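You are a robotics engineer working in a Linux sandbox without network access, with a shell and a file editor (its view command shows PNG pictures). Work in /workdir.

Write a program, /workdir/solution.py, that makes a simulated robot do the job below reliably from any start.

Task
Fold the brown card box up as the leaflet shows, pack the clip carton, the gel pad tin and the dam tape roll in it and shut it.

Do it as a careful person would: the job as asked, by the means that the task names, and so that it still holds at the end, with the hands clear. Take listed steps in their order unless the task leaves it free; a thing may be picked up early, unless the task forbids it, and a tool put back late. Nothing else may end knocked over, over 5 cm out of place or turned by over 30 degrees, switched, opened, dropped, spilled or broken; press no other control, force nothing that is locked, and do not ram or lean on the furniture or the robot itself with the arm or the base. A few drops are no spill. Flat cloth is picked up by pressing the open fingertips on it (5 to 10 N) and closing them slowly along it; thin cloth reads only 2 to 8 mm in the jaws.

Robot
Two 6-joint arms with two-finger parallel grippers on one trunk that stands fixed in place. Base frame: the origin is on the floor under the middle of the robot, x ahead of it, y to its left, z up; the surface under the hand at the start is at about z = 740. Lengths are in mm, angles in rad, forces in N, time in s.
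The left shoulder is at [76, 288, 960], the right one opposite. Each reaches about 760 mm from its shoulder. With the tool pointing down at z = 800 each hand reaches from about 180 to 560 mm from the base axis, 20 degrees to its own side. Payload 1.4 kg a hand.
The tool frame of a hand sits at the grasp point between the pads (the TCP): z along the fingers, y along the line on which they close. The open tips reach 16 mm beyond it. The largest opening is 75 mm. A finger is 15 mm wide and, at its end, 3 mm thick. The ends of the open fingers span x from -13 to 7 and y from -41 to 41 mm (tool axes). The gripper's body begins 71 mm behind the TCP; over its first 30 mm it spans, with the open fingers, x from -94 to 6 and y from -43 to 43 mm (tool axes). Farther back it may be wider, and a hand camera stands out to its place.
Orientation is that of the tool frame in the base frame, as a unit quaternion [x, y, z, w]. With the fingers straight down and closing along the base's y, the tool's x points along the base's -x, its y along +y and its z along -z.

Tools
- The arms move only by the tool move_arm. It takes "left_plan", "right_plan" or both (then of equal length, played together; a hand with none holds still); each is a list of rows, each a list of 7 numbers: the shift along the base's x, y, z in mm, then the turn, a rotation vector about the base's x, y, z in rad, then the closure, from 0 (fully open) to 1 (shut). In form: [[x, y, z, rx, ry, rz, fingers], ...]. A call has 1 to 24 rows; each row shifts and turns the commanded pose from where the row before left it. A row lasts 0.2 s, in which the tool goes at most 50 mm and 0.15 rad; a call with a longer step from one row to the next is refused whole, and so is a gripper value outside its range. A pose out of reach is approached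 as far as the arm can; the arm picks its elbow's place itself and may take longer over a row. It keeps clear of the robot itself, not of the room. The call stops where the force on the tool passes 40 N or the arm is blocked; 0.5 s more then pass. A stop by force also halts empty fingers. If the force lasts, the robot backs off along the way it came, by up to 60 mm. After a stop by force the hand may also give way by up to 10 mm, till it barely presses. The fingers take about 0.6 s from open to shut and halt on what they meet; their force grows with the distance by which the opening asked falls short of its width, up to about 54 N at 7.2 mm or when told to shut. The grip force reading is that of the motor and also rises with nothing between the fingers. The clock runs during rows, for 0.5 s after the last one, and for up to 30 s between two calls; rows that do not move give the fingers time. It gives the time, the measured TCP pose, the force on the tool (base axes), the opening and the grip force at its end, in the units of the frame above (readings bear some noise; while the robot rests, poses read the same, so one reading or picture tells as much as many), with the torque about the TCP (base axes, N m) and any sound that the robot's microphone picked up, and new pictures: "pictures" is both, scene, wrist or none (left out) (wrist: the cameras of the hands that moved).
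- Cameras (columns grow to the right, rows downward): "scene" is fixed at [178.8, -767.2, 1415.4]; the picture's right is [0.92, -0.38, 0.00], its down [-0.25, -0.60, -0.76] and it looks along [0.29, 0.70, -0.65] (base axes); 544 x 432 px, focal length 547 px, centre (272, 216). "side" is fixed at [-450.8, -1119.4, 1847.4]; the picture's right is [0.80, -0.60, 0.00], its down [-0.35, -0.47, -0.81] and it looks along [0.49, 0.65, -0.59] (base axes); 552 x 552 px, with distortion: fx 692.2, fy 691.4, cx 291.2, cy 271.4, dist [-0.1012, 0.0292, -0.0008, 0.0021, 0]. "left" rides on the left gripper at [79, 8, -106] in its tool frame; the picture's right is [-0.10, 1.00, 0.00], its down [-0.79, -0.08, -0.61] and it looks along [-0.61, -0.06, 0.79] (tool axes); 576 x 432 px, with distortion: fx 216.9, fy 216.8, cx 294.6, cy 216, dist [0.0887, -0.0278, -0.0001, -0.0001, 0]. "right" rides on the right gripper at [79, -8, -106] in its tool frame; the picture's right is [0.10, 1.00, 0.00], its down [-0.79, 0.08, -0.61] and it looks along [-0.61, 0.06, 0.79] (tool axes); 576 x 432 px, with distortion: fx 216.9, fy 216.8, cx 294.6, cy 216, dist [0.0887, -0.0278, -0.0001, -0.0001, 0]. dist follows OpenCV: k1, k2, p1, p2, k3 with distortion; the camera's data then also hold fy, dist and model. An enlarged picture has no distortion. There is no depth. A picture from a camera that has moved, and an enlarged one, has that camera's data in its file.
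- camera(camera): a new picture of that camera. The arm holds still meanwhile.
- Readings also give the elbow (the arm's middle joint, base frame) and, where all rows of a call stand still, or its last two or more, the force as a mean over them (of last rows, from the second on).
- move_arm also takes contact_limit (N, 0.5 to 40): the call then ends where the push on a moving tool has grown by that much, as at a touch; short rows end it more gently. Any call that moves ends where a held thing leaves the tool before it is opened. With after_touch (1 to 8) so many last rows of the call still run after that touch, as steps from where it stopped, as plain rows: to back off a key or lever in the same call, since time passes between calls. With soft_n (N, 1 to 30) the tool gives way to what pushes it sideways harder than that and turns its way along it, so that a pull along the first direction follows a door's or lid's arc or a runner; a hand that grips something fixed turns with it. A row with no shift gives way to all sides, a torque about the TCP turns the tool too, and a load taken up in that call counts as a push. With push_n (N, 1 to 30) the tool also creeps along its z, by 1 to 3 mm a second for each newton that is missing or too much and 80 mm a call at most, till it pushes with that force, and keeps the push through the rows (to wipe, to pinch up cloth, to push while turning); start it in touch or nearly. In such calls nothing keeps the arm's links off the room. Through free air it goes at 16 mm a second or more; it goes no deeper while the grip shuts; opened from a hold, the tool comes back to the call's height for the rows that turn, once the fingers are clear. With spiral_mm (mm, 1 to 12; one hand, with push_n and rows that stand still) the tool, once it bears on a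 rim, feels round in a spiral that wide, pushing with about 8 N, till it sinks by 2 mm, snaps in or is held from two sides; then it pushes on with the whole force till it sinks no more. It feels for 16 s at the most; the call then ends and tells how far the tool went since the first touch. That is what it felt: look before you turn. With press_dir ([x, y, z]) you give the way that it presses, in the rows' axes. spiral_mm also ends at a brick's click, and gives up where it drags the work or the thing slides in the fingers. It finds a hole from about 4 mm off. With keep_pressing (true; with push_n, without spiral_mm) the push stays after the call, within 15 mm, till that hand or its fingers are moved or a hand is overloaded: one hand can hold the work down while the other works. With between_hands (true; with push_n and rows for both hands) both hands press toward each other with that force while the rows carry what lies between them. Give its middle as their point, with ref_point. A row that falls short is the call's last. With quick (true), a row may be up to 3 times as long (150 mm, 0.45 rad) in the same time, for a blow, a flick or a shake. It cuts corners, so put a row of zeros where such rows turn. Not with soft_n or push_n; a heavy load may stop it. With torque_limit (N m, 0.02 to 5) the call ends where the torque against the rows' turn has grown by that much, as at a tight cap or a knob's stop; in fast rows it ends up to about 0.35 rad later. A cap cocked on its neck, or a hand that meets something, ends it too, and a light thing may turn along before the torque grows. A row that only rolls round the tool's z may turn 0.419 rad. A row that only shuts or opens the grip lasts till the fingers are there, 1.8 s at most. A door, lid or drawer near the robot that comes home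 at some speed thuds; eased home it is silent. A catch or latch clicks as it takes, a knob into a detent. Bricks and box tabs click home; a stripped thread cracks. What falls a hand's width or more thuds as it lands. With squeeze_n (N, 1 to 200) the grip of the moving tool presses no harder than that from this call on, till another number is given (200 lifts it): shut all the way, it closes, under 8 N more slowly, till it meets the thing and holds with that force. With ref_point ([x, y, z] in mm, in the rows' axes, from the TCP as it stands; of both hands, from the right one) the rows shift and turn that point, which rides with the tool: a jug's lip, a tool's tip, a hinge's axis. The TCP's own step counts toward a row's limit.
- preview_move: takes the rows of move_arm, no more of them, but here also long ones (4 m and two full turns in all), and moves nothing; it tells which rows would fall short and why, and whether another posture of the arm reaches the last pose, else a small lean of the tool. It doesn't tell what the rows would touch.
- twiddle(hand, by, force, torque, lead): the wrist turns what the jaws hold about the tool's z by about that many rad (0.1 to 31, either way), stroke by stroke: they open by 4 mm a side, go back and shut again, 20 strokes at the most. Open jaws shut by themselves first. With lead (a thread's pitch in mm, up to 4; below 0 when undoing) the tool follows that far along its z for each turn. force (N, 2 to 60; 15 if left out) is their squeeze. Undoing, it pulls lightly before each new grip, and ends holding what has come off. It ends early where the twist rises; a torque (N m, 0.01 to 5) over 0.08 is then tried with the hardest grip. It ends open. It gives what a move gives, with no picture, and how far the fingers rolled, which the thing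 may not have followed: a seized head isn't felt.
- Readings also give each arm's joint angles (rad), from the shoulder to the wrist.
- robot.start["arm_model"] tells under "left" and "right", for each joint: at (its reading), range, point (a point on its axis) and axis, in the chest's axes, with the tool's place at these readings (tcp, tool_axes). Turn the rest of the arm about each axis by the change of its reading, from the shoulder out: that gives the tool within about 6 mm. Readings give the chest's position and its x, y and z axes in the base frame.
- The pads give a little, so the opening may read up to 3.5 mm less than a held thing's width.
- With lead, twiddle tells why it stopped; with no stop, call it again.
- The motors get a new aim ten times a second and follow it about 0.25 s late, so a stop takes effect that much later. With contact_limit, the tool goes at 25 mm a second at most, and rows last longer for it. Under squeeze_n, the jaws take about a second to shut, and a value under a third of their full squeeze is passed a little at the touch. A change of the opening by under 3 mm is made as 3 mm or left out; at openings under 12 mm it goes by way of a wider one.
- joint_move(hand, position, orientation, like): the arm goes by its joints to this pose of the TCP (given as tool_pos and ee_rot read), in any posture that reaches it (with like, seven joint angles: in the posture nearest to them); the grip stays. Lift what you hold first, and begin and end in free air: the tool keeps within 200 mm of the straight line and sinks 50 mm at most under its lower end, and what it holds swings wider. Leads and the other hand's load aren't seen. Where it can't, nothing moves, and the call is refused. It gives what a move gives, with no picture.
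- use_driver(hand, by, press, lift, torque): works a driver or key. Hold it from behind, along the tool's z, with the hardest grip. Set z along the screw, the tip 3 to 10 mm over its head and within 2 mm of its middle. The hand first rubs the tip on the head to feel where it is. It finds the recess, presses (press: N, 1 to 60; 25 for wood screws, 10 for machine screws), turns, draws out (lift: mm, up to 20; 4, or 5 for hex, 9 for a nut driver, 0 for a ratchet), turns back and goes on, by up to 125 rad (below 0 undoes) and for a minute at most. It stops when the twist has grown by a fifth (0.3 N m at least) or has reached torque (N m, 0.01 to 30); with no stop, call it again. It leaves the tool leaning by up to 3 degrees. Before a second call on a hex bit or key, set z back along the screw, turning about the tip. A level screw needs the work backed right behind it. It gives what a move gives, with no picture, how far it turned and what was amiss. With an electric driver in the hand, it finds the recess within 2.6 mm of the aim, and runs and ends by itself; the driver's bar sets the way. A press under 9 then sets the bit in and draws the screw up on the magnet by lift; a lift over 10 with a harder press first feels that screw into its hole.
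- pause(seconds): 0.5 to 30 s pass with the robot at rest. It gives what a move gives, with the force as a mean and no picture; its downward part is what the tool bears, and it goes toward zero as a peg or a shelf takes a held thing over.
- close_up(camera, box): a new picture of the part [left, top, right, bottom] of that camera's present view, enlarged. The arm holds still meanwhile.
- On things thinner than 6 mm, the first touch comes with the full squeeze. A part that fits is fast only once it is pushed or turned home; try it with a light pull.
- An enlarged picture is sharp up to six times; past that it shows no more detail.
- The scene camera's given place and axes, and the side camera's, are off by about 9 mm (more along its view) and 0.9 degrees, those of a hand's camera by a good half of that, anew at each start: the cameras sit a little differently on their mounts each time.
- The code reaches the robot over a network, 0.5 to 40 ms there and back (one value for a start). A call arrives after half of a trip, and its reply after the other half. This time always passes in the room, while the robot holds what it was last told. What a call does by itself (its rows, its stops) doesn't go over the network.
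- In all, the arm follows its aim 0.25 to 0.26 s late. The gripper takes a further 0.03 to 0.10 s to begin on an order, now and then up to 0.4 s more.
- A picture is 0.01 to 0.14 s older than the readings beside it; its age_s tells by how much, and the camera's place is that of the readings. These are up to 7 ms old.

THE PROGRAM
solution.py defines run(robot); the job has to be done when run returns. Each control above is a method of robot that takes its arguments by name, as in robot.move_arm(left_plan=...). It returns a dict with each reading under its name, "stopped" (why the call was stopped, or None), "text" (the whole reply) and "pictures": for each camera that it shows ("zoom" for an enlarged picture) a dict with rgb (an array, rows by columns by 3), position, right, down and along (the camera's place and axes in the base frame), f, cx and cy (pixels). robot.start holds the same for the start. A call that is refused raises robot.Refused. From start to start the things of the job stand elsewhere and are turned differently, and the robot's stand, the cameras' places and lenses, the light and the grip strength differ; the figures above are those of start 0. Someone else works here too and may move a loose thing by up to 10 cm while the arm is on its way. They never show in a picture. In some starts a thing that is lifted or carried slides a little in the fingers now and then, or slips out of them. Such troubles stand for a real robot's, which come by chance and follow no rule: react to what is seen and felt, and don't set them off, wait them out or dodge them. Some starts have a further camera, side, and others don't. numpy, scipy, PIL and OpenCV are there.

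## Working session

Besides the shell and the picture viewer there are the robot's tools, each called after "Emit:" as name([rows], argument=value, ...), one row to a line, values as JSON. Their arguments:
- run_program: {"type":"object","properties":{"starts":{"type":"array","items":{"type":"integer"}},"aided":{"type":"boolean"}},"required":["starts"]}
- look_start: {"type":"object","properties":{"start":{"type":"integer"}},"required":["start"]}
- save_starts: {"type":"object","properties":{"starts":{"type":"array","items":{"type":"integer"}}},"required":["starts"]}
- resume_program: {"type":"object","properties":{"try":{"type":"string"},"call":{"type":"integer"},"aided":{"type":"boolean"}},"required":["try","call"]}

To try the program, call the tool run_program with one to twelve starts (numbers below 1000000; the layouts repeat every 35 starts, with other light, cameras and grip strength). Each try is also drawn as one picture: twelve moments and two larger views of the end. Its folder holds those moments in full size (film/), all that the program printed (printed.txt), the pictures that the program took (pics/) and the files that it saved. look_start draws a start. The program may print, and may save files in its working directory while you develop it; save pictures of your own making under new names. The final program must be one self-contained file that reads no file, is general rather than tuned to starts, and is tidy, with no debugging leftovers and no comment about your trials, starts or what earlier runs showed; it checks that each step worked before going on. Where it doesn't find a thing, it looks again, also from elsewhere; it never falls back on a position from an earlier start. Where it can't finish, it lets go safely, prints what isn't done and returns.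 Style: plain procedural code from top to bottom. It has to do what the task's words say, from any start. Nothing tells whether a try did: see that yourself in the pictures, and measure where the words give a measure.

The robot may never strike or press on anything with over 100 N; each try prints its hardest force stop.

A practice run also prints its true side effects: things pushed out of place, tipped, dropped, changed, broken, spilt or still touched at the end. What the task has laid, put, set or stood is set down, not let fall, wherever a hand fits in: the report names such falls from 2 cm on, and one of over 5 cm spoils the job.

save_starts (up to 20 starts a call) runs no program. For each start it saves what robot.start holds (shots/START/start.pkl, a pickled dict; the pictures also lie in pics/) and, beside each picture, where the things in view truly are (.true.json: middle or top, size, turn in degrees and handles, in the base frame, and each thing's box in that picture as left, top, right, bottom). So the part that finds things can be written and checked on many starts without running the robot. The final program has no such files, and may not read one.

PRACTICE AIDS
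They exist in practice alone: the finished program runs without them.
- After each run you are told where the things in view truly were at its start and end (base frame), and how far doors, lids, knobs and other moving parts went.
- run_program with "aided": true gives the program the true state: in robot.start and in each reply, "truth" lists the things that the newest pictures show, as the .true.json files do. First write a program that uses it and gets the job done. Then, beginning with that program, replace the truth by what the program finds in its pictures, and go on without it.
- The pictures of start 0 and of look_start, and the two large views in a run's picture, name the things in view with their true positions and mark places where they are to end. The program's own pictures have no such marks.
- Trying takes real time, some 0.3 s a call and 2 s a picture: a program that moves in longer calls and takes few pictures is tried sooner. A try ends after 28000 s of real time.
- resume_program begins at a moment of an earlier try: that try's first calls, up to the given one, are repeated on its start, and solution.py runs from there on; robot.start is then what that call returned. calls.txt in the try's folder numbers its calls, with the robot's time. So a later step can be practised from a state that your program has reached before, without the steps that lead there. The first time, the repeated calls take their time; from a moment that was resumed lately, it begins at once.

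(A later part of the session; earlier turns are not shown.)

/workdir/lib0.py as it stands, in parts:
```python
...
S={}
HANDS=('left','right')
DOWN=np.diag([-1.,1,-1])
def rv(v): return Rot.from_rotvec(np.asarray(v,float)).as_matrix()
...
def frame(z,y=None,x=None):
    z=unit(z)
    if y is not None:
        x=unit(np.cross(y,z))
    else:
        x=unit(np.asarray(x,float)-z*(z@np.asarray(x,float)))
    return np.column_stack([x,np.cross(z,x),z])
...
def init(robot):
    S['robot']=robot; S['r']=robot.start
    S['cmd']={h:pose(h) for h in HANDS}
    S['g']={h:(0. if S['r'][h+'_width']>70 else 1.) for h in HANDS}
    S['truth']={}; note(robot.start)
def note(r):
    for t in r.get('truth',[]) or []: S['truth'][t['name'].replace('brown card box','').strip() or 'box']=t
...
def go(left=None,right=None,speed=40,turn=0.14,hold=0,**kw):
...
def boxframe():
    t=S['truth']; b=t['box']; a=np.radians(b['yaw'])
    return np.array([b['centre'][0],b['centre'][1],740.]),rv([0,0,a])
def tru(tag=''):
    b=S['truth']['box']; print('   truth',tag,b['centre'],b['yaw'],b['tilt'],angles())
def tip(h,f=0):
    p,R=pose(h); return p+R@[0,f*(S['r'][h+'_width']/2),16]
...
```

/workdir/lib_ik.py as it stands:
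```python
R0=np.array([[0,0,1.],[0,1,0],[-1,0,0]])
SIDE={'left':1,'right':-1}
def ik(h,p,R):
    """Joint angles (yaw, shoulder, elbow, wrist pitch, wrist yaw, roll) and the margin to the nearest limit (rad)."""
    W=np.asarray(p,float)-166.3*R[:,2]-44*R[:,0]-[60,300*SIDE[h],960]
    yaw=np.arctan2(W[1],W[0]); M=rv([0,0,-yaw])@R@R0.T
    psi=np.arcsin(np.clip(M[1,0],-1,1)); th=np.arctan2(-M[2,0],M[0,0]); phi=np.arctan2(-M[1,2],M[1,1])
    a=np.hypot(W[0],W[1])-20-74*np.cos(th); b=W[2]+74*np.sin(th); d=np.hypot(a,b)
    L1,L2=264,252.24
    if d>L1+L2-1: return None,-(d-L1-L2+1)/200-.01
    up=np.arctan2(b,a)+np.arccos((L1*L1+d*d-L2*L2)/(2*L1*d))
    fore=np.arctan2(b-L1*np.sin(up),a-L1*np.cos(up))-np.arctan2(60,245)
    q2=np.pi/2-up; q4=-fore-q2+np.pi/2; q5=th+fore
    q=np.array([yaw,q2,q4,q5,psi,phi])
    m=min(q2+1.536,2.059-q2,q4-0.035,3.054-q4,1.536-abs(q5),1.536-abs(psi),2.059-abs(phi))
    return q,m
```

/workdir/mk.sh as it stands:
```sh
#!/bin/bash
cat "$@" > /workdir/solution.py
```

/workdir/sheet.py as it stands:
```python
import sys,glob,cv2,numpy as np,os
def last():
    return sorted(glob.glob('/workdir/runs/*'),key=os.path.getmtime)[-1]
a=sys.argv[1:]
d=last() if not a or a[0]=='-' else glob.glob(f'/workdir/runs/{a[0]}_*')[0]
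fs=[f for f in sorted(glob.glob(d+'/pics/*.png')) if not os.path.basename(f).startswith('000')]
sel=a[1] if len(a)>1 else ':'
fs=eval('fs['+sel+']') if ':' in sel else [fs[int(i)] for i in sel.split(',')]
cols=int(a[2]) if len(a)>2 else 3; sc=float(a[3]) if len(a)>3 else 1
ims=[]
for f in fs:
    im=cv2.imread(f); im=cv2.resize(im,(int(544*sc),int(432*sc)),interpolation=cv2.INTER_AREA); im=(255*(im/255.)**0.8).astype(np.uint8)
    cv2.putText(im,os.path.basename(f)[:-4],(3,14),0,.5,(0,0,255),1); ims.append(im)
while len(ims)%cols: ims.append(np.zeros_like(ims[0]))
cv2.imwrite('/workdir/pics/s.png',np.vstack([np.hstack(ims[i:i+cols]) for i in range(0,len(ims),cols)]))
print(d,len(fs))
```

Emit:
run_program(starts=[7], aided=true)

```text
start 7: the program ran to its end; ended at 22 s after 23 calls; force stops 0; side effects: kit box right side is still touched; picture: runs/010_start7/film.png
truly, at the start (base frame, mm): brown card box middle [429.0, 87.0, 741.0], turned -108.0 degrees; clip carton middle [501.0, -139.0, 750.0], turned 42.0 degrees; brown card box inside top [431.0, 86.0, 743.0], turned -108.0 degrees; gel pad tin middle [424.0, -242.0, 749.0], turned -121.0 degrees; dam tape roll middle [474.0, 362.0, 749.0], turned 108.0 degrees; brown card box left front ear middle [373.0, 222.0, 741.0], turned to -0.0 degrees (shut 90.0, open 0.0); brown card box front wall middle [340.0, 116.0, 741.0], turned to -0.0 degrees (shut 90.0, open 0.0); brown card box wall top middle [314.0, 125.0, 741.0], turned to -0.0 degrees (shut 90.0, open 0.0); brown card box inner wall middle [287.0, 133.0, 741.0], turned to -0.0 degrees (shut 90.0, open 0.0); brown card box right front ear middle [304.0, 11.0, 741.0], turned to -0.0 degrees (shut 90.0, open 0.0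); brown card box right side middle [395.0, -19.0, 741.0], turned to 0.0 degrees (shut 90.0, open 0.0); brown card box left side middle [464.0, 192.0, 741.0], turned to 0.0 degrees (shut 90.0, open 0.0); brown card box right back ear middle [483.0, -48.0, 741.0], turned to 0.0 degrees (shut 90.0, open 0.0); brown card box left back ear middle [552.0, 163.0, 741.0], turned to 0.0 degrees (shut 90.0, open 0.0); brown card box back wall middle [518.0, 58.0, 741.0], turned to -0.0 degrees (shut 90.0, open 0.0); brown card box right lid wing middle [574.0, -66.0, 741.0], turned to 0.0 degrees (shut 90.0, open 0.0)
truly, at the end (base frame, mm): brown card box middle [435.0, 113.0, 741.0], turned -106.0 degrees; clip carton middle [501.0, -139.0, 750.0], turned 42.0 degrees; brown card box inside top [436.0, 112.0, 743.0], turned -106.0 degrees; gel pad tin middle [424.0, -242.0, 749.0], turned -121.0 degrees; dam tape roll middle [474.0, 362.0, 749.0], turned 108.0 degrees; brown card box right side middle [403.0, 6.0, 741.0], turned to -0.0 degrees (shut 90.0, open 0.0); brown card box right back ear middle [493.0, -20.0, 742.0], turned to 0.1 degrees (shut 90.0, open 0.0); brown card box right front ear middle [312.0, 33.0, 742.0], turned to 0.1 degrees (shut 90.0, open 0.0); brown card box back wall middle [525.0, 87.0, 741.0], turned to 0.0 degrees (shut 90.0, open 0.0); brown card box front wall middle [345.0, 139.0, 742.0], turned to 0.1 degrees (shut 90.0, open 0.0); brown card box right lid wing middle [584.0, -35.0, 742.0], turned to 0.0 degrees (shut 90.0, open 0.0); brown card box wall top middle [318.0, 147.0, 742.0], turned to -0.0 degrees (shut 90.0, open 0.0); brown card box inner wall middle [291.0, 155.0, 742.0], turned to -0.0 degrees (shut 90.0, open 0.0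); brown card box left front ear middle [374.0, 246.0, 742.0], turned to 0.2 degrees (shut 90.0, open 0.0); brown card box lid middle [610.0, 62.0, 742.0], turned to -0.0 degrees (shut 90.0, open 0.0); brown card box left side middle [466.0, 220.0, 742.0], turned to -0.0 degrees (shut 90.0, open 0.0)
truly, parts that move: brown card box left front ear turns from 90 (shut) to 0 (open) degrees: -0 at the start, -0 to 0.3 on the way, 0.2 at the end; brown card box front wall turns from 90 (shut) to 0 (open) degrees: -0 at the start, -0 to 0.2 on the way, 0.1 at the end; brown card box wall top turns from 90 (shut) to 0 (open) degrees: -0 at the start, -0 to -0 on the way, -0 at the end; brown card box inner wall turns from 90 (shut) to 0 (open) degrees: -0 at the start, -0 to -0 on the way, -0 at the end; brown card box right front ear turns from 90 (shut) to 0 (open) degrees: -0 at the start, -0 to 0.1 on the way, 0.1 at the end; brown card box right side turns from 90 (shut) to 0 (open) degrees: 0 at the start, 0 to 0.7 on the way, -0 at the end; brown card box left side turns from 90 (shut) to 0 (open) degrees: 0 at the start, 0 to 0 on the way, -0 at the end; brown card box right back ear turns from 90 (shut) to 0 (open) degrees: 0 at the start, 0 to 0.1 on the way, 0.1 at the end
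(array([0.6, 0.9, 1.4, 0.8, 0. , 0.9]), np.float64(0.7239318848356642))
above in [69.   0.8 11.2] out [144.    0.7   8.3] w 75.1 0.1 [ 5.8 -3.   0.9] [-0.1, -0.02, 0.05]
down in [67.6  1.5  4. ] out [142.6   1.4   0.9] w 75.1 0.0 [ 7.2 -2.8  9.8] [-0.34, 0.16, 0.02]
   truth  [429.0, 87.0, 741.0] -108.0 0 {}
pinch in [83.1  1.7  2.2] out [132.7   1.7   0.8] w 49.6 4.9 [ 5.3 -0.6  9.9] [-0.02, -0.01, -0.03]
   truth  [429.0, 90.0, 741.0] -107.0 0 {'right side': 0.7}
roll in [76.2  4.   2.6] out [108.2   3.9   3.2] w 32.0 0.0 [ 6.3 -3.3  7.5] [0.01, 0.04, 0.05]
   truth  [435.0, 116.0, 741.0] -106.0 0 {}
roll in [84.6  4.4  4.1] out [95.   4.4  5.5] w 10.5 0.1 [ 7.2 -4.1  6.8] [0.11, 0.02, 0.04]
   truth  [436.0, 115.0, 741.0] -106.0 0 {}
roll in [93.9  1.4  0.5] out [93.9  1.4  0.5] w 0.0 19.4 [ 7.7 -3.8  5.6] [0.13, 0.01, 0.04]
   truth  [435.0, 112.0, 741.0] -106.0 0 {}
roll in [89.1  4.7  5.4] out [89.1  4.7  5.4] w 0.0 19.5 [0.7 0.1 8.3] [0.14, 0.03, 0.02]
   truth  [435.0, 112.0, 741.0] -106.0 0 {}
roll in [89.2  4.7  5.5] out [89.2  4.7  5.5] w 0.0 19.0 [ 3.4 -2.   8.5] [0.15, -0.01, 0.03]
   truth  [435.0, 112.0, 741.0] -106.0 0 {}
roll in [89.7  4.3  5.6] out [89.7  4.3  5.6] w 0.0 19.5 [-4.   3.6  8.6] [0.16, -0.02, 0.02]
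   truth  [435.0, 112.0, 741.0] -106.0 0 {}
open in [86.4  5.3  4.9] out [155.5   4.9  32.9] w 74.5 0.0 [ 2.5  2.5 10.6] [0.31, -0.09, -0.1]
   truth  [435.0, 113.0, 741.0] -106.0 0 {}
```

```bash
cd /workdir; python3 sheet.py - 0:9 3 0.8
```

```text
/workdir/runs/010_start7 9
```

View /workdir/pics/s.png

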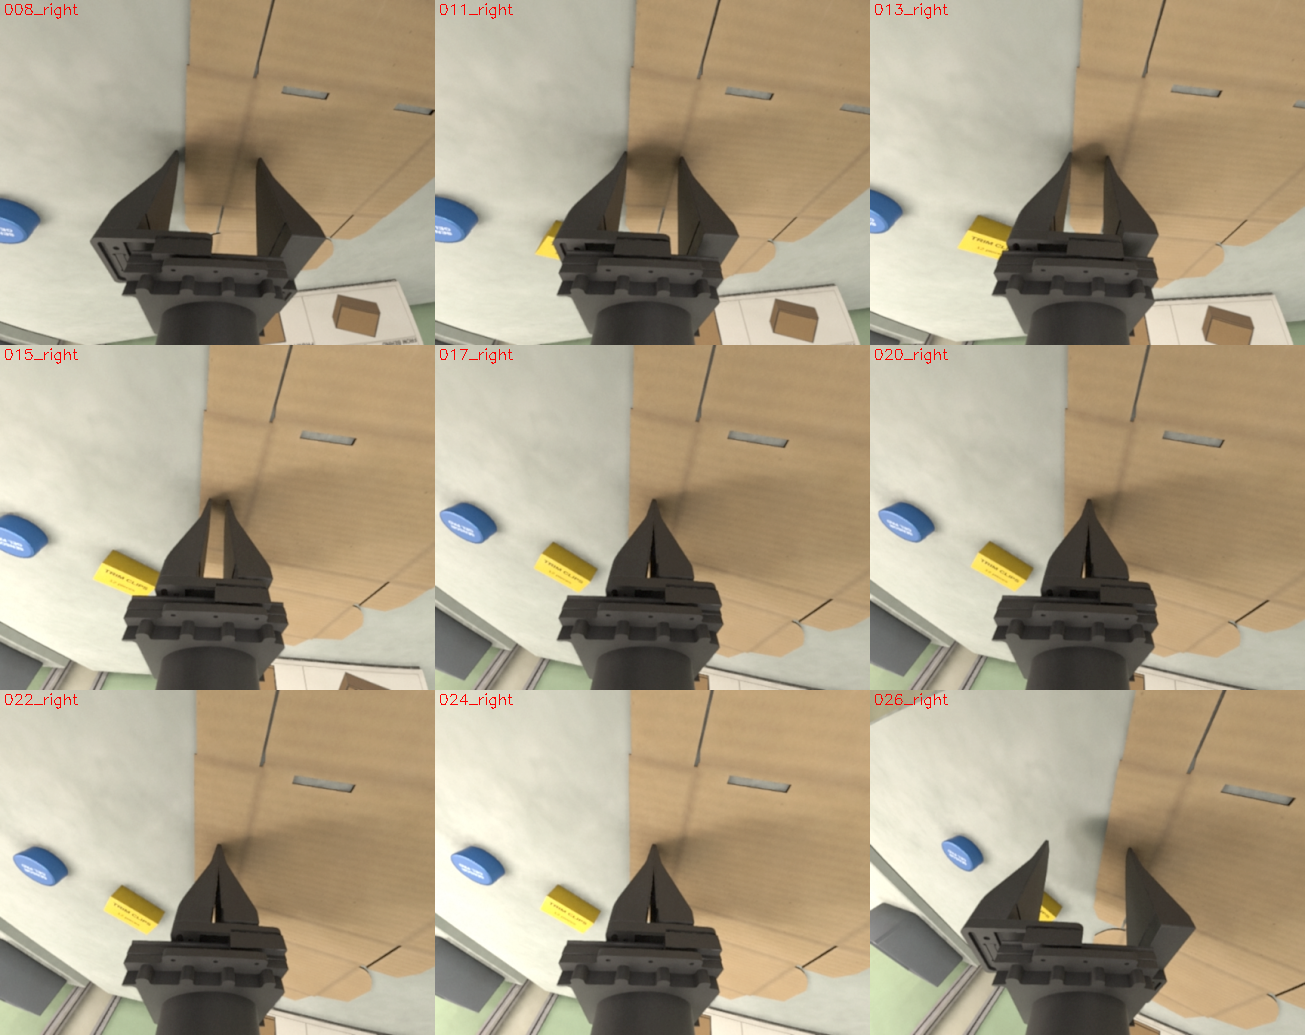

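```bash
cd /workdir; cat > e2.py <<'EOF'
def run(robot):
    init(robot)
    o,B=boxframe()
    W=lambda *v:o+B@np.array(v,float)
    Rl=B@frame([0.3,0.1,-1],x=[0,-1,0])
    t=np.radians(55)
    Rr=B@frame([-np.cos(t),0,-np.sin(t)],x=[0,-1,0])
    f=1 if Rr[2,1]<0 else -1
    off=Rr@[0,f*37.5,16]
    def rep(tag,pic=True):
        r=S['r']; print(tag,'L',B.T@(tip('left')-o),B.T@r['left_ft_force'],'R',B.T@(tip('right',f)-o),B.T@r['right_ft_force'])
        if pic: note(robot.close_up(camera='right',box=[170,150,290,240])); tru()
    go(left=(W(-125,0,80),Rl,1),right=(W(145,0,80)-off,Rr,0))
    go(left=(W(-125,0,-15),None),right=(W(145,0,-5)-off,None),speed=15); rep('down',0)
    go(left=(W(-80,0,-15),None),speed=5); rep('drag')
    for k in range(8):
        go(right=(W(135,0,0+4*k)-off,None)); rep('up',k>1)
EOF
./mk.sh lib0.py lib_ik.py e2.py
```

```text
(no output)
```

Emit:
run_program(starts=[7], aided=true)

```text
start 7: the program ran to its end; ended at 12 s after 18 calls; force stops 0; side effects: kit box left side is still touched; picture: runs/011_start7/film.png
truly, at the start (base frame, mm): brown card box middle [429.0, 87.0, 741.0], turned -108.0 degrees; clip carton middle [501.0, -139.0, 750.0], turned 42.0 degrees; brown card box inside top [431.0, 86.0, 743.0], turned -108.0 degrees; gel pad tin middle [424.0, -242.0, 749.0], turned -121.0 degrees; dam tape roll middle [474.0, 362.0, 749.0], turned 108.0 degrees; brown card box left front ear middle [373.0, 222.0, 741.0], turned to -0.0 degrees (shut 90.0, open 0.0); brown card box front wall middle [340.0, 116.0, 741.0], turned to -0.0 degrees (shut 90.0, open 0.0); brown card box wall top middle [314.0, 125.0, 741.0], turned to -0.0 degrees (shut 90.0, open 0.0); brown card box inner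 wall middle [287.0, 133.0, 741.0], turned to -0.0 degrees (shut 90.0, open 0.0); brown card box right front ear middle [304.0, 11.0, 741.0], turned to -0.0 degrees (shut 90.0, open 0.0); brown card box right side middle [395.0, -19.0, 741.0], turned to 0.0 degrees (shut 90.0, open 0.0); brown card box left side middle [464.0, 192.0, 741.0], turned to 0.0 degrees (shut 90.0, open 0.0); brown card box right back ear middle [483.0, -48.0, 741.0], turned to 0.0 degrees (shut 90.0, open 0.0); brown card box left back ear middle [552.0, 163.0, 741.0], turned to 0.0 degrees (shut 90.0, open 0.0); brown card box back wall middle [518.0, 58.0, 741.0], turned to -0.0 degrees (shut 90.0, open 0.0); brown card box right lid wing middle [574.0, -66.0, 741.0], turned to 0.0 degrees (shut 90.0, open 0.0)
truly, at the end (base frame, mm): brown card box middle [431.0, 72.0, 741.0], turned -108.0 degrees; clip carton middle [501.0, -139.0, 750.0], turned 42.0 degrees; brown card box inside top [432.0, 72.0, 743.0], turned -108.0 degrees; gel pad tin middle [424.0, -242.0, 749.0], turned -121.0 degrees; dam tape roll middle [474.0, 362.0, 749.0], turned 108.0 degrees; brown card box left side middle [466.0, 178.0, 741.0], turned to -0.1 degrees (shut 90.0, open 0.0); brown card box right side middle [396.0, -33.0, 742.0], turned to -0.0 degrees (shut 90.0, open 0.0); brown card box left back ear middle [554.0, 148.0, 742.0], turned to 0.1 degrees (shut 90.0, open 0.0); brown card box right front ear middle [306.0, -3.0, 742.0], turned to 0.0 degrees (shut 90.0, open 0.0); brown card box left front ear middle [375.0, 207.0, 742.0], turned to 0.1 degrees (shut 90.0, open 0.0); brown card box right back ear middle [484.0, -62.0, 742.0], turned to 0.0 degrees (shut 90.0, open 0.0); brown card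 box front wall middle [342.0, 102.0, 742.0], turned to 0.1 degrees (shut 90.0, open 0.0); brown card box back wall middle [520.0, 43.0, 741.0], turned to 0.0 degrees (shut 90.0, open 0.0); brown card box wall top middle [315.0, 110.0, 742.0], turned to -0.0 degrees (shut 90.0, open 0.0); brown card box inner wall middle [289.0, 119.0, 742.0], turned to -0.0 degrees (shut 90.0, open 0.0); brown card box left lid wing middle [638.0, 109.0, 742.0], turned to 0.0 degrees (shut 90.0, open 0.0)
truly, parts that move: brown card box left front ear turns from 90 (shut) to 0 (open) degrees: -0 at the start, -0 to 0.1 on the way, 0.1 at the end; brown card box front wall turns from 90 (shut) to 0 (open) degrees: -0 at the start, -0 to 0.1 on the way, 0.1 at the end; brown card box wall top turns from 90 (shut) to 0 (open) degrees: -0 at the start, -0 to -0 on the way, -0 at the end; brown card box inner wall turns from 90 (shut) to 0 (open) degrees: -0 at the start, -0 to -0 on the way, -0 at the end; brown card box right front ear turns from 90 (shut) to 0 (open) degrees: -0 at the start, -0 to -0 on the way, 0 at the end; brown card box right side turns from 90 (shut) to 0 (open) degrees: 0 at the start, 0 to 0 on the way, -0 at the end; brown card box left side turns from 90 (shut) to 0 (open) degrees: 0 at the start, -0.1 to 0 on the way, -0.1 at the end; brown card box right back ear turns from 90 (shut) to 0 (open) degrees: 0 at the start, 0 to 0 on the way, 0 at the end
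down L [-120.1    5.3    2.8] [-0.5 -4.4 13.1] R [144.    3.    2.3] [-0.8  1.   1.5]
drag L [-109.6    8.7    2.6] [-9.   1.5 16.2] R [142.6   5.6   2.5] [ 1.5 -0.3  3.3]
   truth  [431.0, 78.0, 742.0] -108.0 0 {}
up L [-109.5    8.9    2.6] [-9.3  1.1 15.4] R [140.9   3.4   2.7] [ 5.1 -3.2  2.5]
up L [-109.2    8.9    2.6] [-9.1  0.2 14.8] R [140.5   3.    3.3] [ 4.8 -2.2  0.8]
up L [-105.1   10.8    2.5] [-7.2  0.9 16.1] R [138.8   0.    4.4] [ 2.7 -2.4  0.3]
   truth  [431.0, 73.0, 741.0] -108.0 0 {}
up L [-104.5   11.3    2.2] [-6.6  0.3 16.1] R [139.9  -1.3   4.1] [ 1.3 -1.4 -2. ]
   truth  [431.0, 73.0, 741.0] -108.0 0 {}
up L [-104.5   11.3    2.2] [-7.1  0.3 15.5] R [140.9  -2.1   4.2] [ 0.7 -1.2 -3.5]
   truth  [431.0, 72.0, 741.0] -108.0 0 {}
up L [-104.4   11.3    2.2] [-6.5  1.3 14.6] R [142.   -3.7   5.8] [ 0.4  0.4 -3.5]
   truth  [431.0, 72.0, 741.0] -108.0 0 {}
up L [-104.3   11.3    2.2] [-7.3  0.7 14.8] R [142.2  -3.5   9.8] [ 1.  -0.6 -2.7]
   truth  [431.0, 72.0, 741.0] -108.0 0 {}
up L [-104.3   11.3    2.2] [-7.4  1.1 15.7] R [141.7  -3.3  15.1] [ 0.8 -0.5 -3.3]
   truth  [431.0, 72.0, 741.0] -108.0 0 {}
```

```bash
cd /workdir; python3 sheet.py - 0:8 4 0.6
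```

```text
/workdir/runs/011_start7 7
```

View /workdir/pics/s.png

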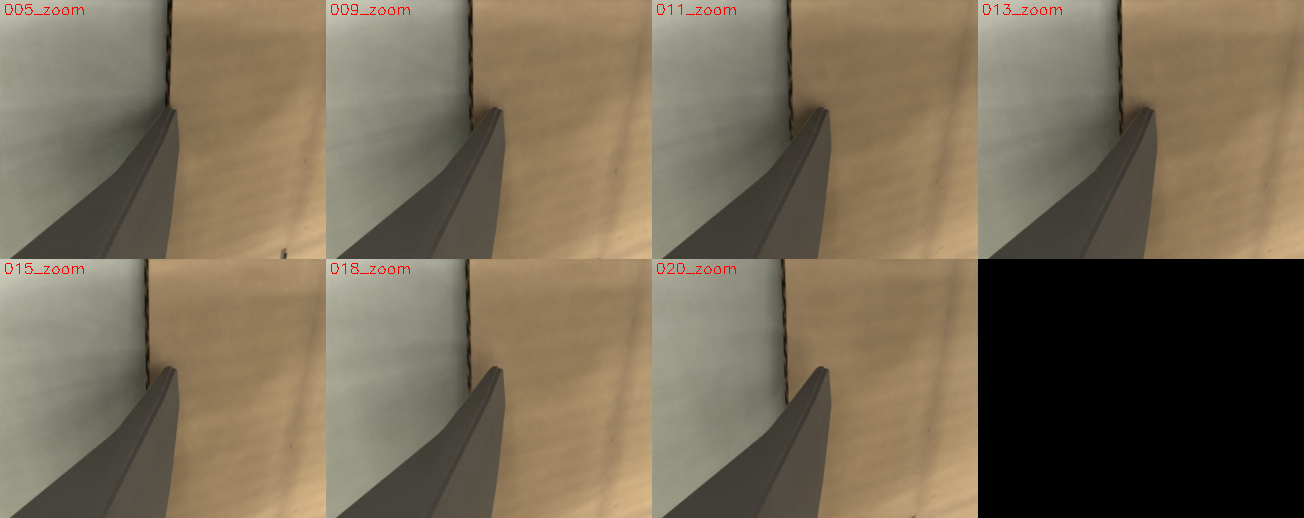

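```bash
cd /workdir; python3 - <<'EOF'
s=open('e2.py').read()
s=s.replace("W(145,0,-5)-off","W(143,0,-18)-off").replace("W(135,0,0+4*k)-off","W(122,0,-6+4*k)-off").replace("W(-80,0,-15)","W(-85,0,-20)").replace("range(8)","range(10)").replace("k>1","k>2")
open('e2.py','w').write(s)
EOF
./mk.sh lib0.py lib_ik.py e2.py
```

```text
(no output)
```

Emit:
run_program(starts=[7], aided=true)

```text
start 7: the program ran to its end; ended at 14 s after 21 calls; force stops 0; side effects: kit box left side is still touched; picture: runs/012_start7/film.png
truly, at the start (base frame, mm): brown card box middle [429.0, 87.0, 741.0], turned -108.0 degrees; clip carton middle [501.0, -139.0, 750.0], turned 42.0 degrees; brown card box inside top [431.0, 86.0, 743.0], turned -108.0 degrees; gel pad tin middle [424.0, -242.0, 749.0], turned -121.0 degrees; dam tape roll middle [474.0, 362.0, 749.0], turned 108.0 degrees; brown card box left front ear middle [373.0, 222.0, 741.0], turned to -0.0 degrees (shut 90.0, open 0.0); brown card box front wall middle [340.0, 116.0, 741.0], turned to -0.0 degrees (shut 90.0, open 0.0); brown card box wall top middle [314.0, 125.0, 741.0], turned to -0.0 degrees (shut 90.0, open 0.0); brown card box inner wall middle [287.0, 133.0, 741.0], turned to -0.0 degrees (shut 90.0, open 0.0); brown card box right front ear middle [304.0, 11.0, 741.0], turned to -0.0 degrees (shut 90.0, open 0.0); brown card box right side middle [395.0, -19.0, 741.0], turned to 0.0 degrees (shut 90.0, open 0.0); brown card box left side middle [464.0, 192.0, 741.0], turned to 0.0 degrees (shut 90.0, open 0.0); brown card box right back ear middle [483.0, -48.0, 741.0], turned to 0.0 degrees (shut 90.0, open 0.0); brown card box left back ear middle [552.0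, 163.0, 741.0], turned to 0.0 degrees (shut 90.0, open 0.0); brown card box back wall middle [518.0, 58.0, 741.0], turned to -0.0 degrees (shut 90.0, open 0.0); brown card box right lid wing middle [574.0, -66.0, 741.0], turned to 0.0 degrees (shut 90.0, open 0.0)
truly, at the end (base frame, mm): brown card box middle [431.0, 78.0, 741.0], turned -108.0 degrees; clip carton middle [501.0, -139.0, 750.0], turned 42.0 degrees; brown card box inside top [432.0, 78.0, 743.0], turned -108.0 degrees; gel pad tin middle [424.0, -242.0, 749.0], turned -121.0 degrees; dam tape roll middle [474.0, 362.0, 749.0], turned 108.0 degrees; brown card box left side middle [465.0, 184.0, 741.0], turned to -0.1 degrees (shut 90.0, open 0.0); brown card box right side middle [396.0, -28.0, 742.0], turned to 0.0 degrees (shut 90.0, open 0.0); brown card box left back ear middle [554.0, 155.0, 742.0], turned to 0.2 degrees (shut 90.0, open 0.0); brown card box right front ear middle [306.0, 2.0, 742.0], turned to 0.0 degrees (shut 90.0, open 0.0); brown card box left front ear middle [375.0, 213.0, 742.0], turned to 0.1 degrees (shut 90.0, open 0.0); brown card box right back ear middle [485.0, -56.0, 742.0], turned to 0.0 degrees (shut 90.0, open 0.0); brown card box front wall middle [342.0, 107.0, 742.0], turned to 0.0 degrees (shut 90.0, open 0.0); brown card box back wall middle [520.0, 49.0, 741.0], turned to 0.0 degrees (shut 90.0, open 0.0); brown card box wall top middle [315.0, 116.0, 742.0], turned to -0.0 degrees (shut 90.0, open 0.0); brown card box inner wall middle [289.0, 125.0, 742.0], turned to -0.0 degrees (shut 90.0, open 0.0); brown card box left lid wing middle [638.0, 116.0, 742.0], turned to 0.0 degrees (shut 90.0, open 0.0)
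truly, parts that move: brown card box left front ear turns from 90 (shut) to 0 (open) degrees: -0 at the start, -0 to 0.1 on the way, 0.1 at the end; brown card box front wall turns from 90 (shut) to 0 (open) degrees: -0 at the start, -0 to -0 on the way, 0 at the end; brown card box wall top turns from 90 (shut) to 0 (open) degrees: -0 at the start, -0 to -0 on the way, -0 at the end; brown card box inner wall turns from 90 (shut) to 0 (open) degrees: -0 at the start, -0 to -0 on the way, -0 at the end; brown card box right front ear turns from 90 (shut) to 0 (open) degrees: -0 at the start, -0 to -0 on the way, 0 at the end; brown card box right side turns from 90 (shut) to 0 (open) degrees: 0 at the start, 0 to 0 on the way, 0 at the end; brown card box left side turns from 90 (shut) to 0 (open) degrees: 0 at the start, -0.1 to 0 on the way, -0.1 at the end; brown card box right back ear turns from 90 (shut) to 0 (open) degrees: 0 at the start, 0 to 0 on the way, 0 at the end
down L [-120.2    5.2    2.7] [-0.1 -5.4 13.2] R [140.7   2.2   0. ] [3.4 0.7 9.3]
drag L [-112.6    7.5    2.3] [-8.9  0.1 18.4] R [139.9   3.8   0. ] [ 5.  -0.1 10.2]
   truth  [430.0, 81.0, 741.0] -108.0 0 {}
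up L [-112.7    7.4    2.3] [-9.3  0.7 17.3] R [138.7   0.5   0.3] [10.5 -3.4  8.4]
up L [-112.7    7.5    2.3] [-9.4 -0.2 16.9] R [139.2  -0.4   0.5] [10.  -2.9  6.6]
up L [-112.7    7.5    2.3] [-9.2  0.4 17.7] R [139.2  -0.5   0.7] [ 9.2 -1.8  6.2]
up L [-112.7    7.5    2.3] [-10.   -0.2  17.8] R [139.1  -0.4   0.8] [ 6.7 -0.2  3.5]
   truth  [430.0, 81.0, 741.0] -108.0 0 {}
up L [-112.7    7.5    2.4] [-9.   0.  17.4] R [139.2  -2.    1. ] [5.7 0.1 1.6]
   truth  [430.0, 81.0, 741.0] -108.0 0 {}
up L [-112.6    7.4    2.4] [-8.7 -0.7 17.1] R [139.2  -4.3   1.2] [5.  0.2 1.3]
   truth  [430.0, 81.0, 741.0] -108.0 0 {}
up L [-112.6    7.4    2.4] [-9.1 -0.  18.9] R [139.5  -5.6   1.4] [ 3.3  0.9 -2.1]
   truth  [430.0, 81.0, 741.0] -108.0 0 {}
up L [-112.6    7.5    2.4] [-9.4 -0.5 17.5] R [139.8  -8.5   1.7] [ 3.3  0.  -3.6]
   truth  [430.0, 81.0, 741.0] -108.0 0 {}
up L [-110.3    8.5    2. ] [-9.   1.3 19.4] R [132.4  -4.3  11.4] [ 0.4 -0.3 -2.8]
   truth  [431.0, 79.0, 741.0] -108.0 0 {}
up L [-109.6    9.     2.2] [-7.4 -0.4 17.3] R [130.6  -2.7  15.3] [-0.   0.1 -3.8]
   truth  [431.0, 78.0, 741.0] -108.0 0 {}
```

```bash
cd /workdir; python3 sheet.py - 0:8 4 0.6
```

```text
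/workdir/runs/012_start7 8
```

View /workdir/pics/s.png

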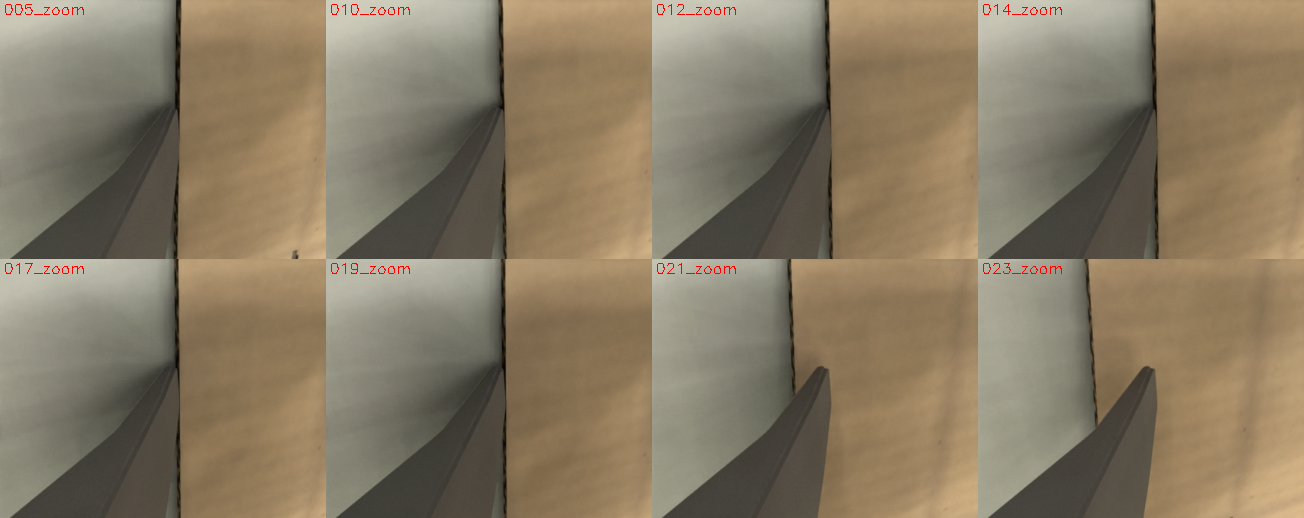

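```bash
cd /workdir; cat >> lib_ik.py <<'EOF'
def fk(h,q):
    Rb=rv([0,0,q[0]]); p0=np.array([60,300*SIDE[h],960.]); P=[p0]; A=[Rb[:,2]]
    p=p0+Rb@[20,0,0]; R=Rb
    for ang,link in ((q[1],[0,0,264]),(q[2]-np.pi/2,[245,0,60]),(q[3],[74,0,0])):
        P.append(p); A.append(Rb[:,1]); R=R@rv([0,ang,0]); p=p+R@link
    P.append(p); A.append(R[:,2]); R=R@rv([0,0,q[4]])
    P.append(p); A.append(R[:,0]); R=R@rv([q[5],0,0])@R0
    p=p+166.3*R[:,2]+44*R[:,0]
    return p,R,np.array(P),np.array(A)
def joints(h,r=None):
    a=(r or S['r'])[h+'_joint angles']; s=SIDE[h]
    return np.array([-s*a[0],a[1],a[3],a[4],s*(a[5]-np.pi/2),-s*a[6]])
def jac(h,q,at=None):
    p,R,P,A=fk(h,q); p=p if at is None else at
    return np.vstack([np.cross(A,p-P).T/1000,A.T])
EOF
cat > e3.py <<'EOF'
def run(robot):
    init(robot); rng=np.random.default_rng(0); log=[]
    for k in range(14):
        tg={}
        for h in HANDS:
            while True:
                p=np.array([rng.uniform(300,480),SIDE[h]*rng.uniform(130,250),rng.uniform(830,900)])
                R=rv(rng.normal(size=3)*0.4)@DOWN
                q,m=ik(h,p,R)
                if m>0.2 and R[2,2]<-0.7 and abs(q[5])<1.2 and (p-166*R[:,2]-44*R[:,0])[1]*SIDE[h]>130: break
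            tg[h]=(p,R,1)
        go(**tg); log.append((dict(S['cmd']),S['r'],'big'))
        go(left=(None,None),right=(None,None),hold=3); log.append((dict(S['cmd']),S['r'],'hold'))
        for j in range(3):
            tg={}
            for h in HANDS:
                q=ik(h,*S['cmd'][h])[0]+rng.normal(size=6)*[.015,.02,.02,.04,.04,.04]
                tg[h]=fk(h,q)[:2]
            go(**tg); log.append((dict(S['cmd']),S['r'],'small'))
    pickle.dump(log,open('log.pkl','wb'))
EOF
./mk.sh lib0.py lib_ik.py e3.py
```

```text
(no output)
```

Emit:
run_program(starts=[7,4], aided=true)

```text
start 7: the program ran to its end; ended at 78 s after 70 calls; force stops 0; side effects: none; picture: runs/013_start7/film.png
truly, at the start (base frame, mm): brown card box middle [429.0, 87.0, 741.0], turned -108.0 degrees; clip carton middle [501.0, -139.0, 750.0], turned 42.0 degrees; brown card box inside top [431.0, 86.0, 743.0], turned -108.0 degrees; gel pad tin middle [424.0, -242.0, 749.0], turned -121.0 degrees; dam tape roll middle [474.0, 362.0, 749.0], turned 108.0 degrees; brown card box left front ear middle [373.0, 222.0, 741.0], turned to -0.0 degrees (shut 90.0, open 0.0); brown card box front wall middle [340.0, 116.0, 741.0], turned to -0.0 degrees (shut 90.0, open 0.0); brown card box wall top middle [314.0, 125.0, 741.0], turned to -0.0 degrees (shut 90.0, open 0.0); brown card box inner wall middle [287.0, 133.0, 741.0], turned to -0.0 degrees (shut 90.0, open 0.0); brown card box right front ear middle [304.0, 11.0, 741.0], turned to -0.0 degrees (shut 90.0, open 0.0); brown card box right side middle [395.0, -19.0, 741.0], turned to 0.0 degrees (shut 90.0, open 0.0); brown card box left side middle [464.0, 192.0, 741.0], turned to 0.0 degrees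 (shut 90.0, open 0.0); brown card box right back ear middle [483.0, -48.0, 741.0], turned to 0.0 degrees (shut 90.0, open 0.0); brown card box left back ear middle [552.0, 163.0, 741.0], turned to 0.0 degrees (shut 90.0, open 0.0); brown card box back wall middle [518.0, 58.0, 741.0], turned to -0.0 degrees (shut 90.0, open 0.0); brown card box right lid wing middle [574.0, -66.0, 741.0], turned to 0.0 degrees (shut 90.0, open 0.0)
truly, at the end (base frame, mm): brown card box middle [429.0, 87.0, 741.0], turned -108.0 degrees; clip carton middle [501.0, -139.0, 750.0], turned 42.0 degrees; brown card box inside top [431.0, 86.0, 743.0], turned -108.0 degrees; gel pad tin middle [424.0, -242.0, 749.0], turned -121.0 degrees; dam tape roll middle [474.0, 362.0, 749.0], turned 108.0 degrees; brown card box inner wall middle [287.0, 133.0, 741.0], turned to -0.0 degrees (shut 90.0, open 0.0); brown card box wall top middle [314.0, 125.0, 741.0], turned to -0.0 degrees (shut 90.0, open 0.0); brown card box front wall middle [340.0, 116.0, 741.0], turned to -0.0 degrees (shut 90.0, open 0.0); brown card box left front ear middle [373.0, 222.0, 741.0], turned to -0.0 degrees (shut 90.0, open 0.0); brown card box right front ear middle [304.0, 11.0, 741.0], turned to -0.0 degrees (shut 90.0, open 0.0); brown card box left side middle [464.0, 192.0, 741.0], turned to 0.0 degrees (shut 90.0, open 0.0); brown card box right side middle [395.0, -19.0, 741.0], turned to 0.0 degrees (shut 90.0, open 0.0); brown card box right back ear middle [483.0, -48.0, 741.0], turned to 0.0 degrees (shut 90.0, open 0.0); brown card box back wall middle [518.0, 58.0, 741.0], turned to -0.0 degrees (shut 90.0, open 0.0); brown card box left back ear middle [552.0, 163.0, 741.0], turned to 0.0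 degrees (shut 90.0, open 0.0); brown card box right lid wing middle [574.0, -66.0, 741.0], turned to 0.0 degrees (shut 90.0, open 0.0)
truly, parts that move: brown card box left front ear turns from 90 (shut) to 0 (open) degrees: -0 at the start, -0 to -0 on the way, -0 at the end; brown card box front wall turns from 90 (shut) to 0 (open) degrees: -0 at the start, -0 to -0 on the way, -0 at the end; brown card box wall top turns from 90 (shut) to 0 (open) degrees: -0 at the start, -0 to -0 on the way, -0 at the end; brown card box inner wall turns from 90 (shut) to 0 (open) degrees: -0 at the start, -0 to -0 on the way, -0 at the end; brown card box right front ear turns from 90 (shut) to 0 (open) degrees: -0 at the start, -0 to -0 on the way, -0 at the end; brown card box right side turns from 90 (shut) to 0 (open) degrees: 0 at the start, 0 to 0 on the way, 0 at the end; brown card box left side turns from 90 (shut) to 0 (open) degrees: 0 at the start, 0 to 0 on the way, 0 at the end; brown card box right back ear turns from 90 (shut) to 0 (open) degrees: 0 at the start, 0 to 0 on the way, 0 at the end

start 4: the program ran to its end; ended at 78 s after 70 calls; force stops 0; side effects: none; picture: runs/013_start4/film.png
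truly, at the start (base frame, mm): brown card box middle [457.0, 44.0, 741.0], turned -97.0 degrees; clip carton middle [474.0, -180.0, 750.0], turned 127.0 degrees; brown card box inside top [459.0, 44.0, 743.0], turned -97.0 degrees; gel pad tin middle [388.0, -222.0, 749.0], turned 89.0 degrees; dam tape roll middle [564.0, 239.0, 749.0], turned 42.0 degrees; brown card box inner wall middle [309.0, 62.0, 741.0], turned to -0.0 degrees (shut 90.0, open 0.0); brown card box wall top middle [337.0, 59.0, 741.0], turned to -0.0 degrees (shut 90.0, open 0.0); brown card box front wall middle [364.0, 56.0, 741.0], turned to -0.0 degrees (shut 90.0, open 0.0); brown card box left front ear middle [377.0, 166.0, 741.0], turned to -0.0 degrees (shut 90.0, open 0.0); brown card box left side middle [471.0, 155.0, 741.0], turned to 0.0 degrees (shut 90.0, open 0.0); brown card box right front ear middle [350.0, -54.0, 741.0], turned to -0.0 degrees (shut 90.0, open 0.0); brown card box right side middle [444.0, -66.0, 741.0], turned to 0.0 degrees (shut 90.0, open 0.0); brown card box back wall middle [551.0, 33.0, 741.0], turned to -0.0 degrees (shut 90.0, open 0.0); brown card box left back ear middle [563.0, 143.0, 741.0], turned to 0.0 degrees (shut 90.0, open 0.0); brown card box right back ear middle [537.0, -77.0, 741.0], turned to 0.0 degrees (shut 90.0, open 0.0); brown card box lid middle [638.0, 22.0, 741.0], turned to -0.0 degrees (shut 90.0, open 0.0)
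truly, at the end (base frame, mm): brown card box middle [457.0, 44.0, 741.0], turned -97.0 degrees; clip carton middle [467.0, -258.0, 750.0], turned 129.0 degrees; brown card box inside top [459.0, 44.0, 743.0], turned -97.0 degrees; gel pad tin middle [388.0, -222.0, 749.0], turned 89.0 degrees; dam tape roll middle [564.0, 239.0, 749.0], turned 42.0 degrees; brown card box left front ear middle [377.0, 166.0, 741.0], turned to -0.0 degrees (shut 90.0, open 0.0); brown card box inner wall middle [309.0, 62.0, 741.0], turned to -0.0 degrees (shut 90.0, open 0.0); brown card box wall top middle [337.0, 59.0, 741.0], turned to -0.0 degrees (shut 90.0, open 0.0); brown card box front wall middle [364.0, 56.0, 741.0], turned to -0.0 degrees (shut 90.0, open 0.0); brown card box left side middle [471.0, 155.0, 741.0], turned to 0.0 degrees (shut 90.0, open 0.0); brown card box right side middle [444.0, -66.0, 741.0], turned to 0.0 degrees (shut 90.0, open 0.0); brown card box right front ear middle [350.0, -54.0, 741.0], turned to -0.0 degrees (shut 90.0, open 0.0); brown card box right back ear middle [537.0, -77.0, 741.0], turned to 0.0 degrees (shut 90.0, open 0.0); brown card box left back ear middle [563.0, 143.0, 741.0], turned to 0.0 degrees (shut 90.0, open 0.0); brown card box back wall middle [551.0, 33.0, 741.0], turned to -0.0 degrees (shut 90.0, open 0.0); brown card box right lid wing middle [629.0, -78.0, 741.0], turned to 0.0 degrees (shut 90.0, open 0.0)
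truly, parts that move: brown card box inner wall turns from 90 (shut) to 0 (open) degrees: -0 at the start, -0 to -0 on the way, -0 at the end; brown card box wall top turns from 90 (shut) to 0 (open) degrees: -0 at the start, -0 to -0 on the way, -0 at the end; brown card box front wall turns from 90 (shut) to 0 (open) degrees: -0 at the start, -0 to -0 on the way, -0 at the end; brown card box left front ear turns from 90 (shut) to 0 (open) degrees: -0 at the start, -0 to -0 on the way, -0 at the end; brown card box left side turns from 90 (shut) to 0 (open) degrees: 0 at the start, 0 to 0 on the way, 0 at the end; brown card box right front ear turns from 90 (shut) to 0 (open) degrees: -0 at the start, -0 to -0 on the way, -0 at the end; brown card box right side turns from 90 (shut) to 0 (open) degrees: 0 at the start, 0 to 0 on the way, 0 at the end; brown card box back wall turns from 90 (shut) to 0 (open) degrees: -0 at the start, -0 to -0 on the way, -0 at the end
```

```bash
cd /workdir; cat > t4.py <<'EOF'
exec(open('lib0.py').read()); exec(open('lib_ik.py').read())
import glob
np.set_printoptions(precision=1)
for d in sorted(glob.glob('runs/01[34]*')):
  log=pickle.load(open(d+'/log.pkl','rb'))
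  for h in HANDS:
    E=[];T=[];D=[];Q=[];qp=None
    for cmd,r,tag in log:
        q=joints(h,r); qc=ik(h,*cmd[h])[0]
        tau=jac(h,q).T@np.r_[r[h+'_ft_force'],r[h+'_wrist_torque']]
        E.append(qc-q);T.append(tau);D.append(q-qp if qp is not None else 0*q);qp=q;Q.append(q)
    E=np.array(E);T=np.array(T);D=np.array(D);Q=np.array(Q); tags=np.array([l[2] for l in log])
    print(d,h,'fk err',np.abs(fk(h,q)[0]-r[h+'_tool_pos']).max(),'hold drift mrad',np.abs(D[tags=='hold']).mean(0)*1000)
    for j in range(6):
        k,c=np.polyfit(E[:,j],T[:,j],1)
        s=tags=='small'
        up=E[s&(D[:,j]>.004),j]*1000; dn=E[s&(D[:,j]<-.004),j]*1000
        b=tags=='big'
        upb=E[b&(D[:,j]>.03),j]*1000; dnb=E[b&(D[:,j]<-.03),j]*1000
        print(f'  j{j} K {k:6.1f} c {c:5.2f} res {np.std(T[:,j]-k*E[:,j]-c):.2f} | small up {up.mean():5.1f}±{up.std():4.1f} dn {dn.mean():5.1f}±{dn.std():4.1f} | big up {upb.mean():5.1f}±{upb.std():4.1f} dn {dnb.mean():5.1f}±{dnb.std():4.1f}')
EOF
python3 t4.py
```

```text
runs/013_start4 left fk err 0.26325661340695206 hold drift mrad [ 1.4  1.1  2.4 14.5 15.4 16.1]
  j0 K  -32.7 c  0.09 res 0.45 | small up   6.7± 3.1 dn  -3.5± 3.7 | big up   7.8± 2.5 dn  -3.5± 2.9
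  j1 K   13.2 c -0.15 res 0.54 | small up  25.3± 4.6 dn -10.5±13.0 | big up  24.6± 5.3 dn -13.3±12.2
  j2 K  -89.2 c -0.30 res 0.61 | small up   8.1± 5.4 dn -17.7± 9.0 | big up  10.7± 3.1 dn -23.6±13.7
  j3 K   15.5 c  0.05 res 0.99 | small up  24.4± 7.7 dn  -9.9±10.3 | big up  33.2±13.4 dn -17.0±25.2
  j4 K   -1.1 c  0.03 res 0.20 | small up  15.5± 8.3 dn -18.3± 8.5 | big up  30.6±11.6 dn -29.6±11.7
  j5 K   -3.0 c  0.02 res 0.10 | small up  15.4± 5.4 dn -12.5± 7.8 | big up  32.6± 8.4 dn -21.2±13.9
runs/013_start4 right fk err 0.3188797312350289 hold drift mrad [ 1.2  2.4  4.  19.5 15.2 21.1]
  j0 K  -31.2 c -0.07 res 0.33 | small up   6.0± 1.9 dn  -6.6± 3.3 | big up   4.4± 1.9 dn  -8.1± 1.8
  j1 K    8.3 c  0.17 res 0.66 | small up  18.1± 2.6 dn -22.0± 3.6 | big up  21.5± 3.6 dn -20.0± 7.6
  j2 K  -98.6 c -0.08 res 0.63 | small up  11.7± 3.0 dn -12.8± 8.7 | big up  13.8± 4.4 dn -18.3±12.9
  j3 K   25.0 c  0.14 res 0.83 | small up  16.2±11.7 dn -17.9± 9.0 | big up  35.5± 9.2 dn -35.8±23.4
  j4 K   -2.5 c  0.00 res 0.15 | small up  17.6± 5.6 dn -18.5±12.3 | big up  28.9±15.6 dn -24.2±11.2
  j5 K   -1.7 c -0.01 res 0.10 | small up  14.7± 5.8 dn -16.4± 4.9 | big up  26.6± 8.8 dn -32.1±13.8
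runs/013_start7 left fk err 0.14793063649517535 hold drift mrad [ 1.3  1.6  3.4 17.1 16.1 18.2]
  j0 K  -20.9 c  0.16 res 0.41 | small up   9.5± 3.2 dn  -2.6± 3.3 | big up  11.8± 2.6 dn  -2.0± 3.1
  j1 K   17.3 c -0.11 res 0.58 | small up  13.3± 4.9 dn -19.3± 5.4 | big up  19.2± 8.2 dn -13.1±11.9
  j2 K  -79.4 c  0.14 res 0.79 | small up  13.4± 5.2 dn -15.7± 6.8 | big up  15.6± 6.1 dn -20.6±17.3
  j3 K   13.0 c  0.12 res 1.00 | small up  16.4± 9.8 dn -11.6±11.7 | big up  25.8± 9.3 dn -17.2±24.3
  j4 K   -0.5 c  0.05 res 0.17 | small up  13.6± 7.7 dn -22.7± 7.6 | big up  33.0± 9.9 dn -33.8±13.7
  j5 K   -2.9 c  0.04 res 0.10 | small up  17.6± 5.0 dn  -6.5±10.6 | big up  43.8±13.0 dn -17.5±15.6
runs/013_start7 right fk err 0.574858933578696 hold drift mrad [ 0.9  2.1  3.8 23.6 14.6 19.1]
  j0 K  -23.4 c -0.05 res 0.30 | small up   4.8± 1.5 dn  -6.6± 2.2 | big up   5.2± 2.2 dn  -7.0± 1.9
  j1 K    4.3 c  0.03 res 0.64 | small up  17.0± 3.2 dn -24.5± 7.2 | big up  20.3± 4.6 dn -20.4± 6.5
  j2 K  -83.2 c  0.15 res 0.81 | small up  11.8±11.9 dn -14.3± 6.9 | big up  15.5± 4.3 dn -17.3±13.7
  j3 K   22.0 c  0.13 res 0.79 | small up  12.8±12.5 dn -20.9±10.0 | big up  39.5±14.4 dn -37.5±23.1
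  j4 K   -2.2 c -0.01 res 0.15 | small up  17.2± 9.4 dn -17.0±11.1 | big up  27.7±14.7 dn -23.4± 7.6
  j5 K   -0.8 c -0.01 res 0.10 | small up  12.8± 4.0 dn -17.9± 6.3 | big up  25.3± 7.7 dn -31.5±12.5
```

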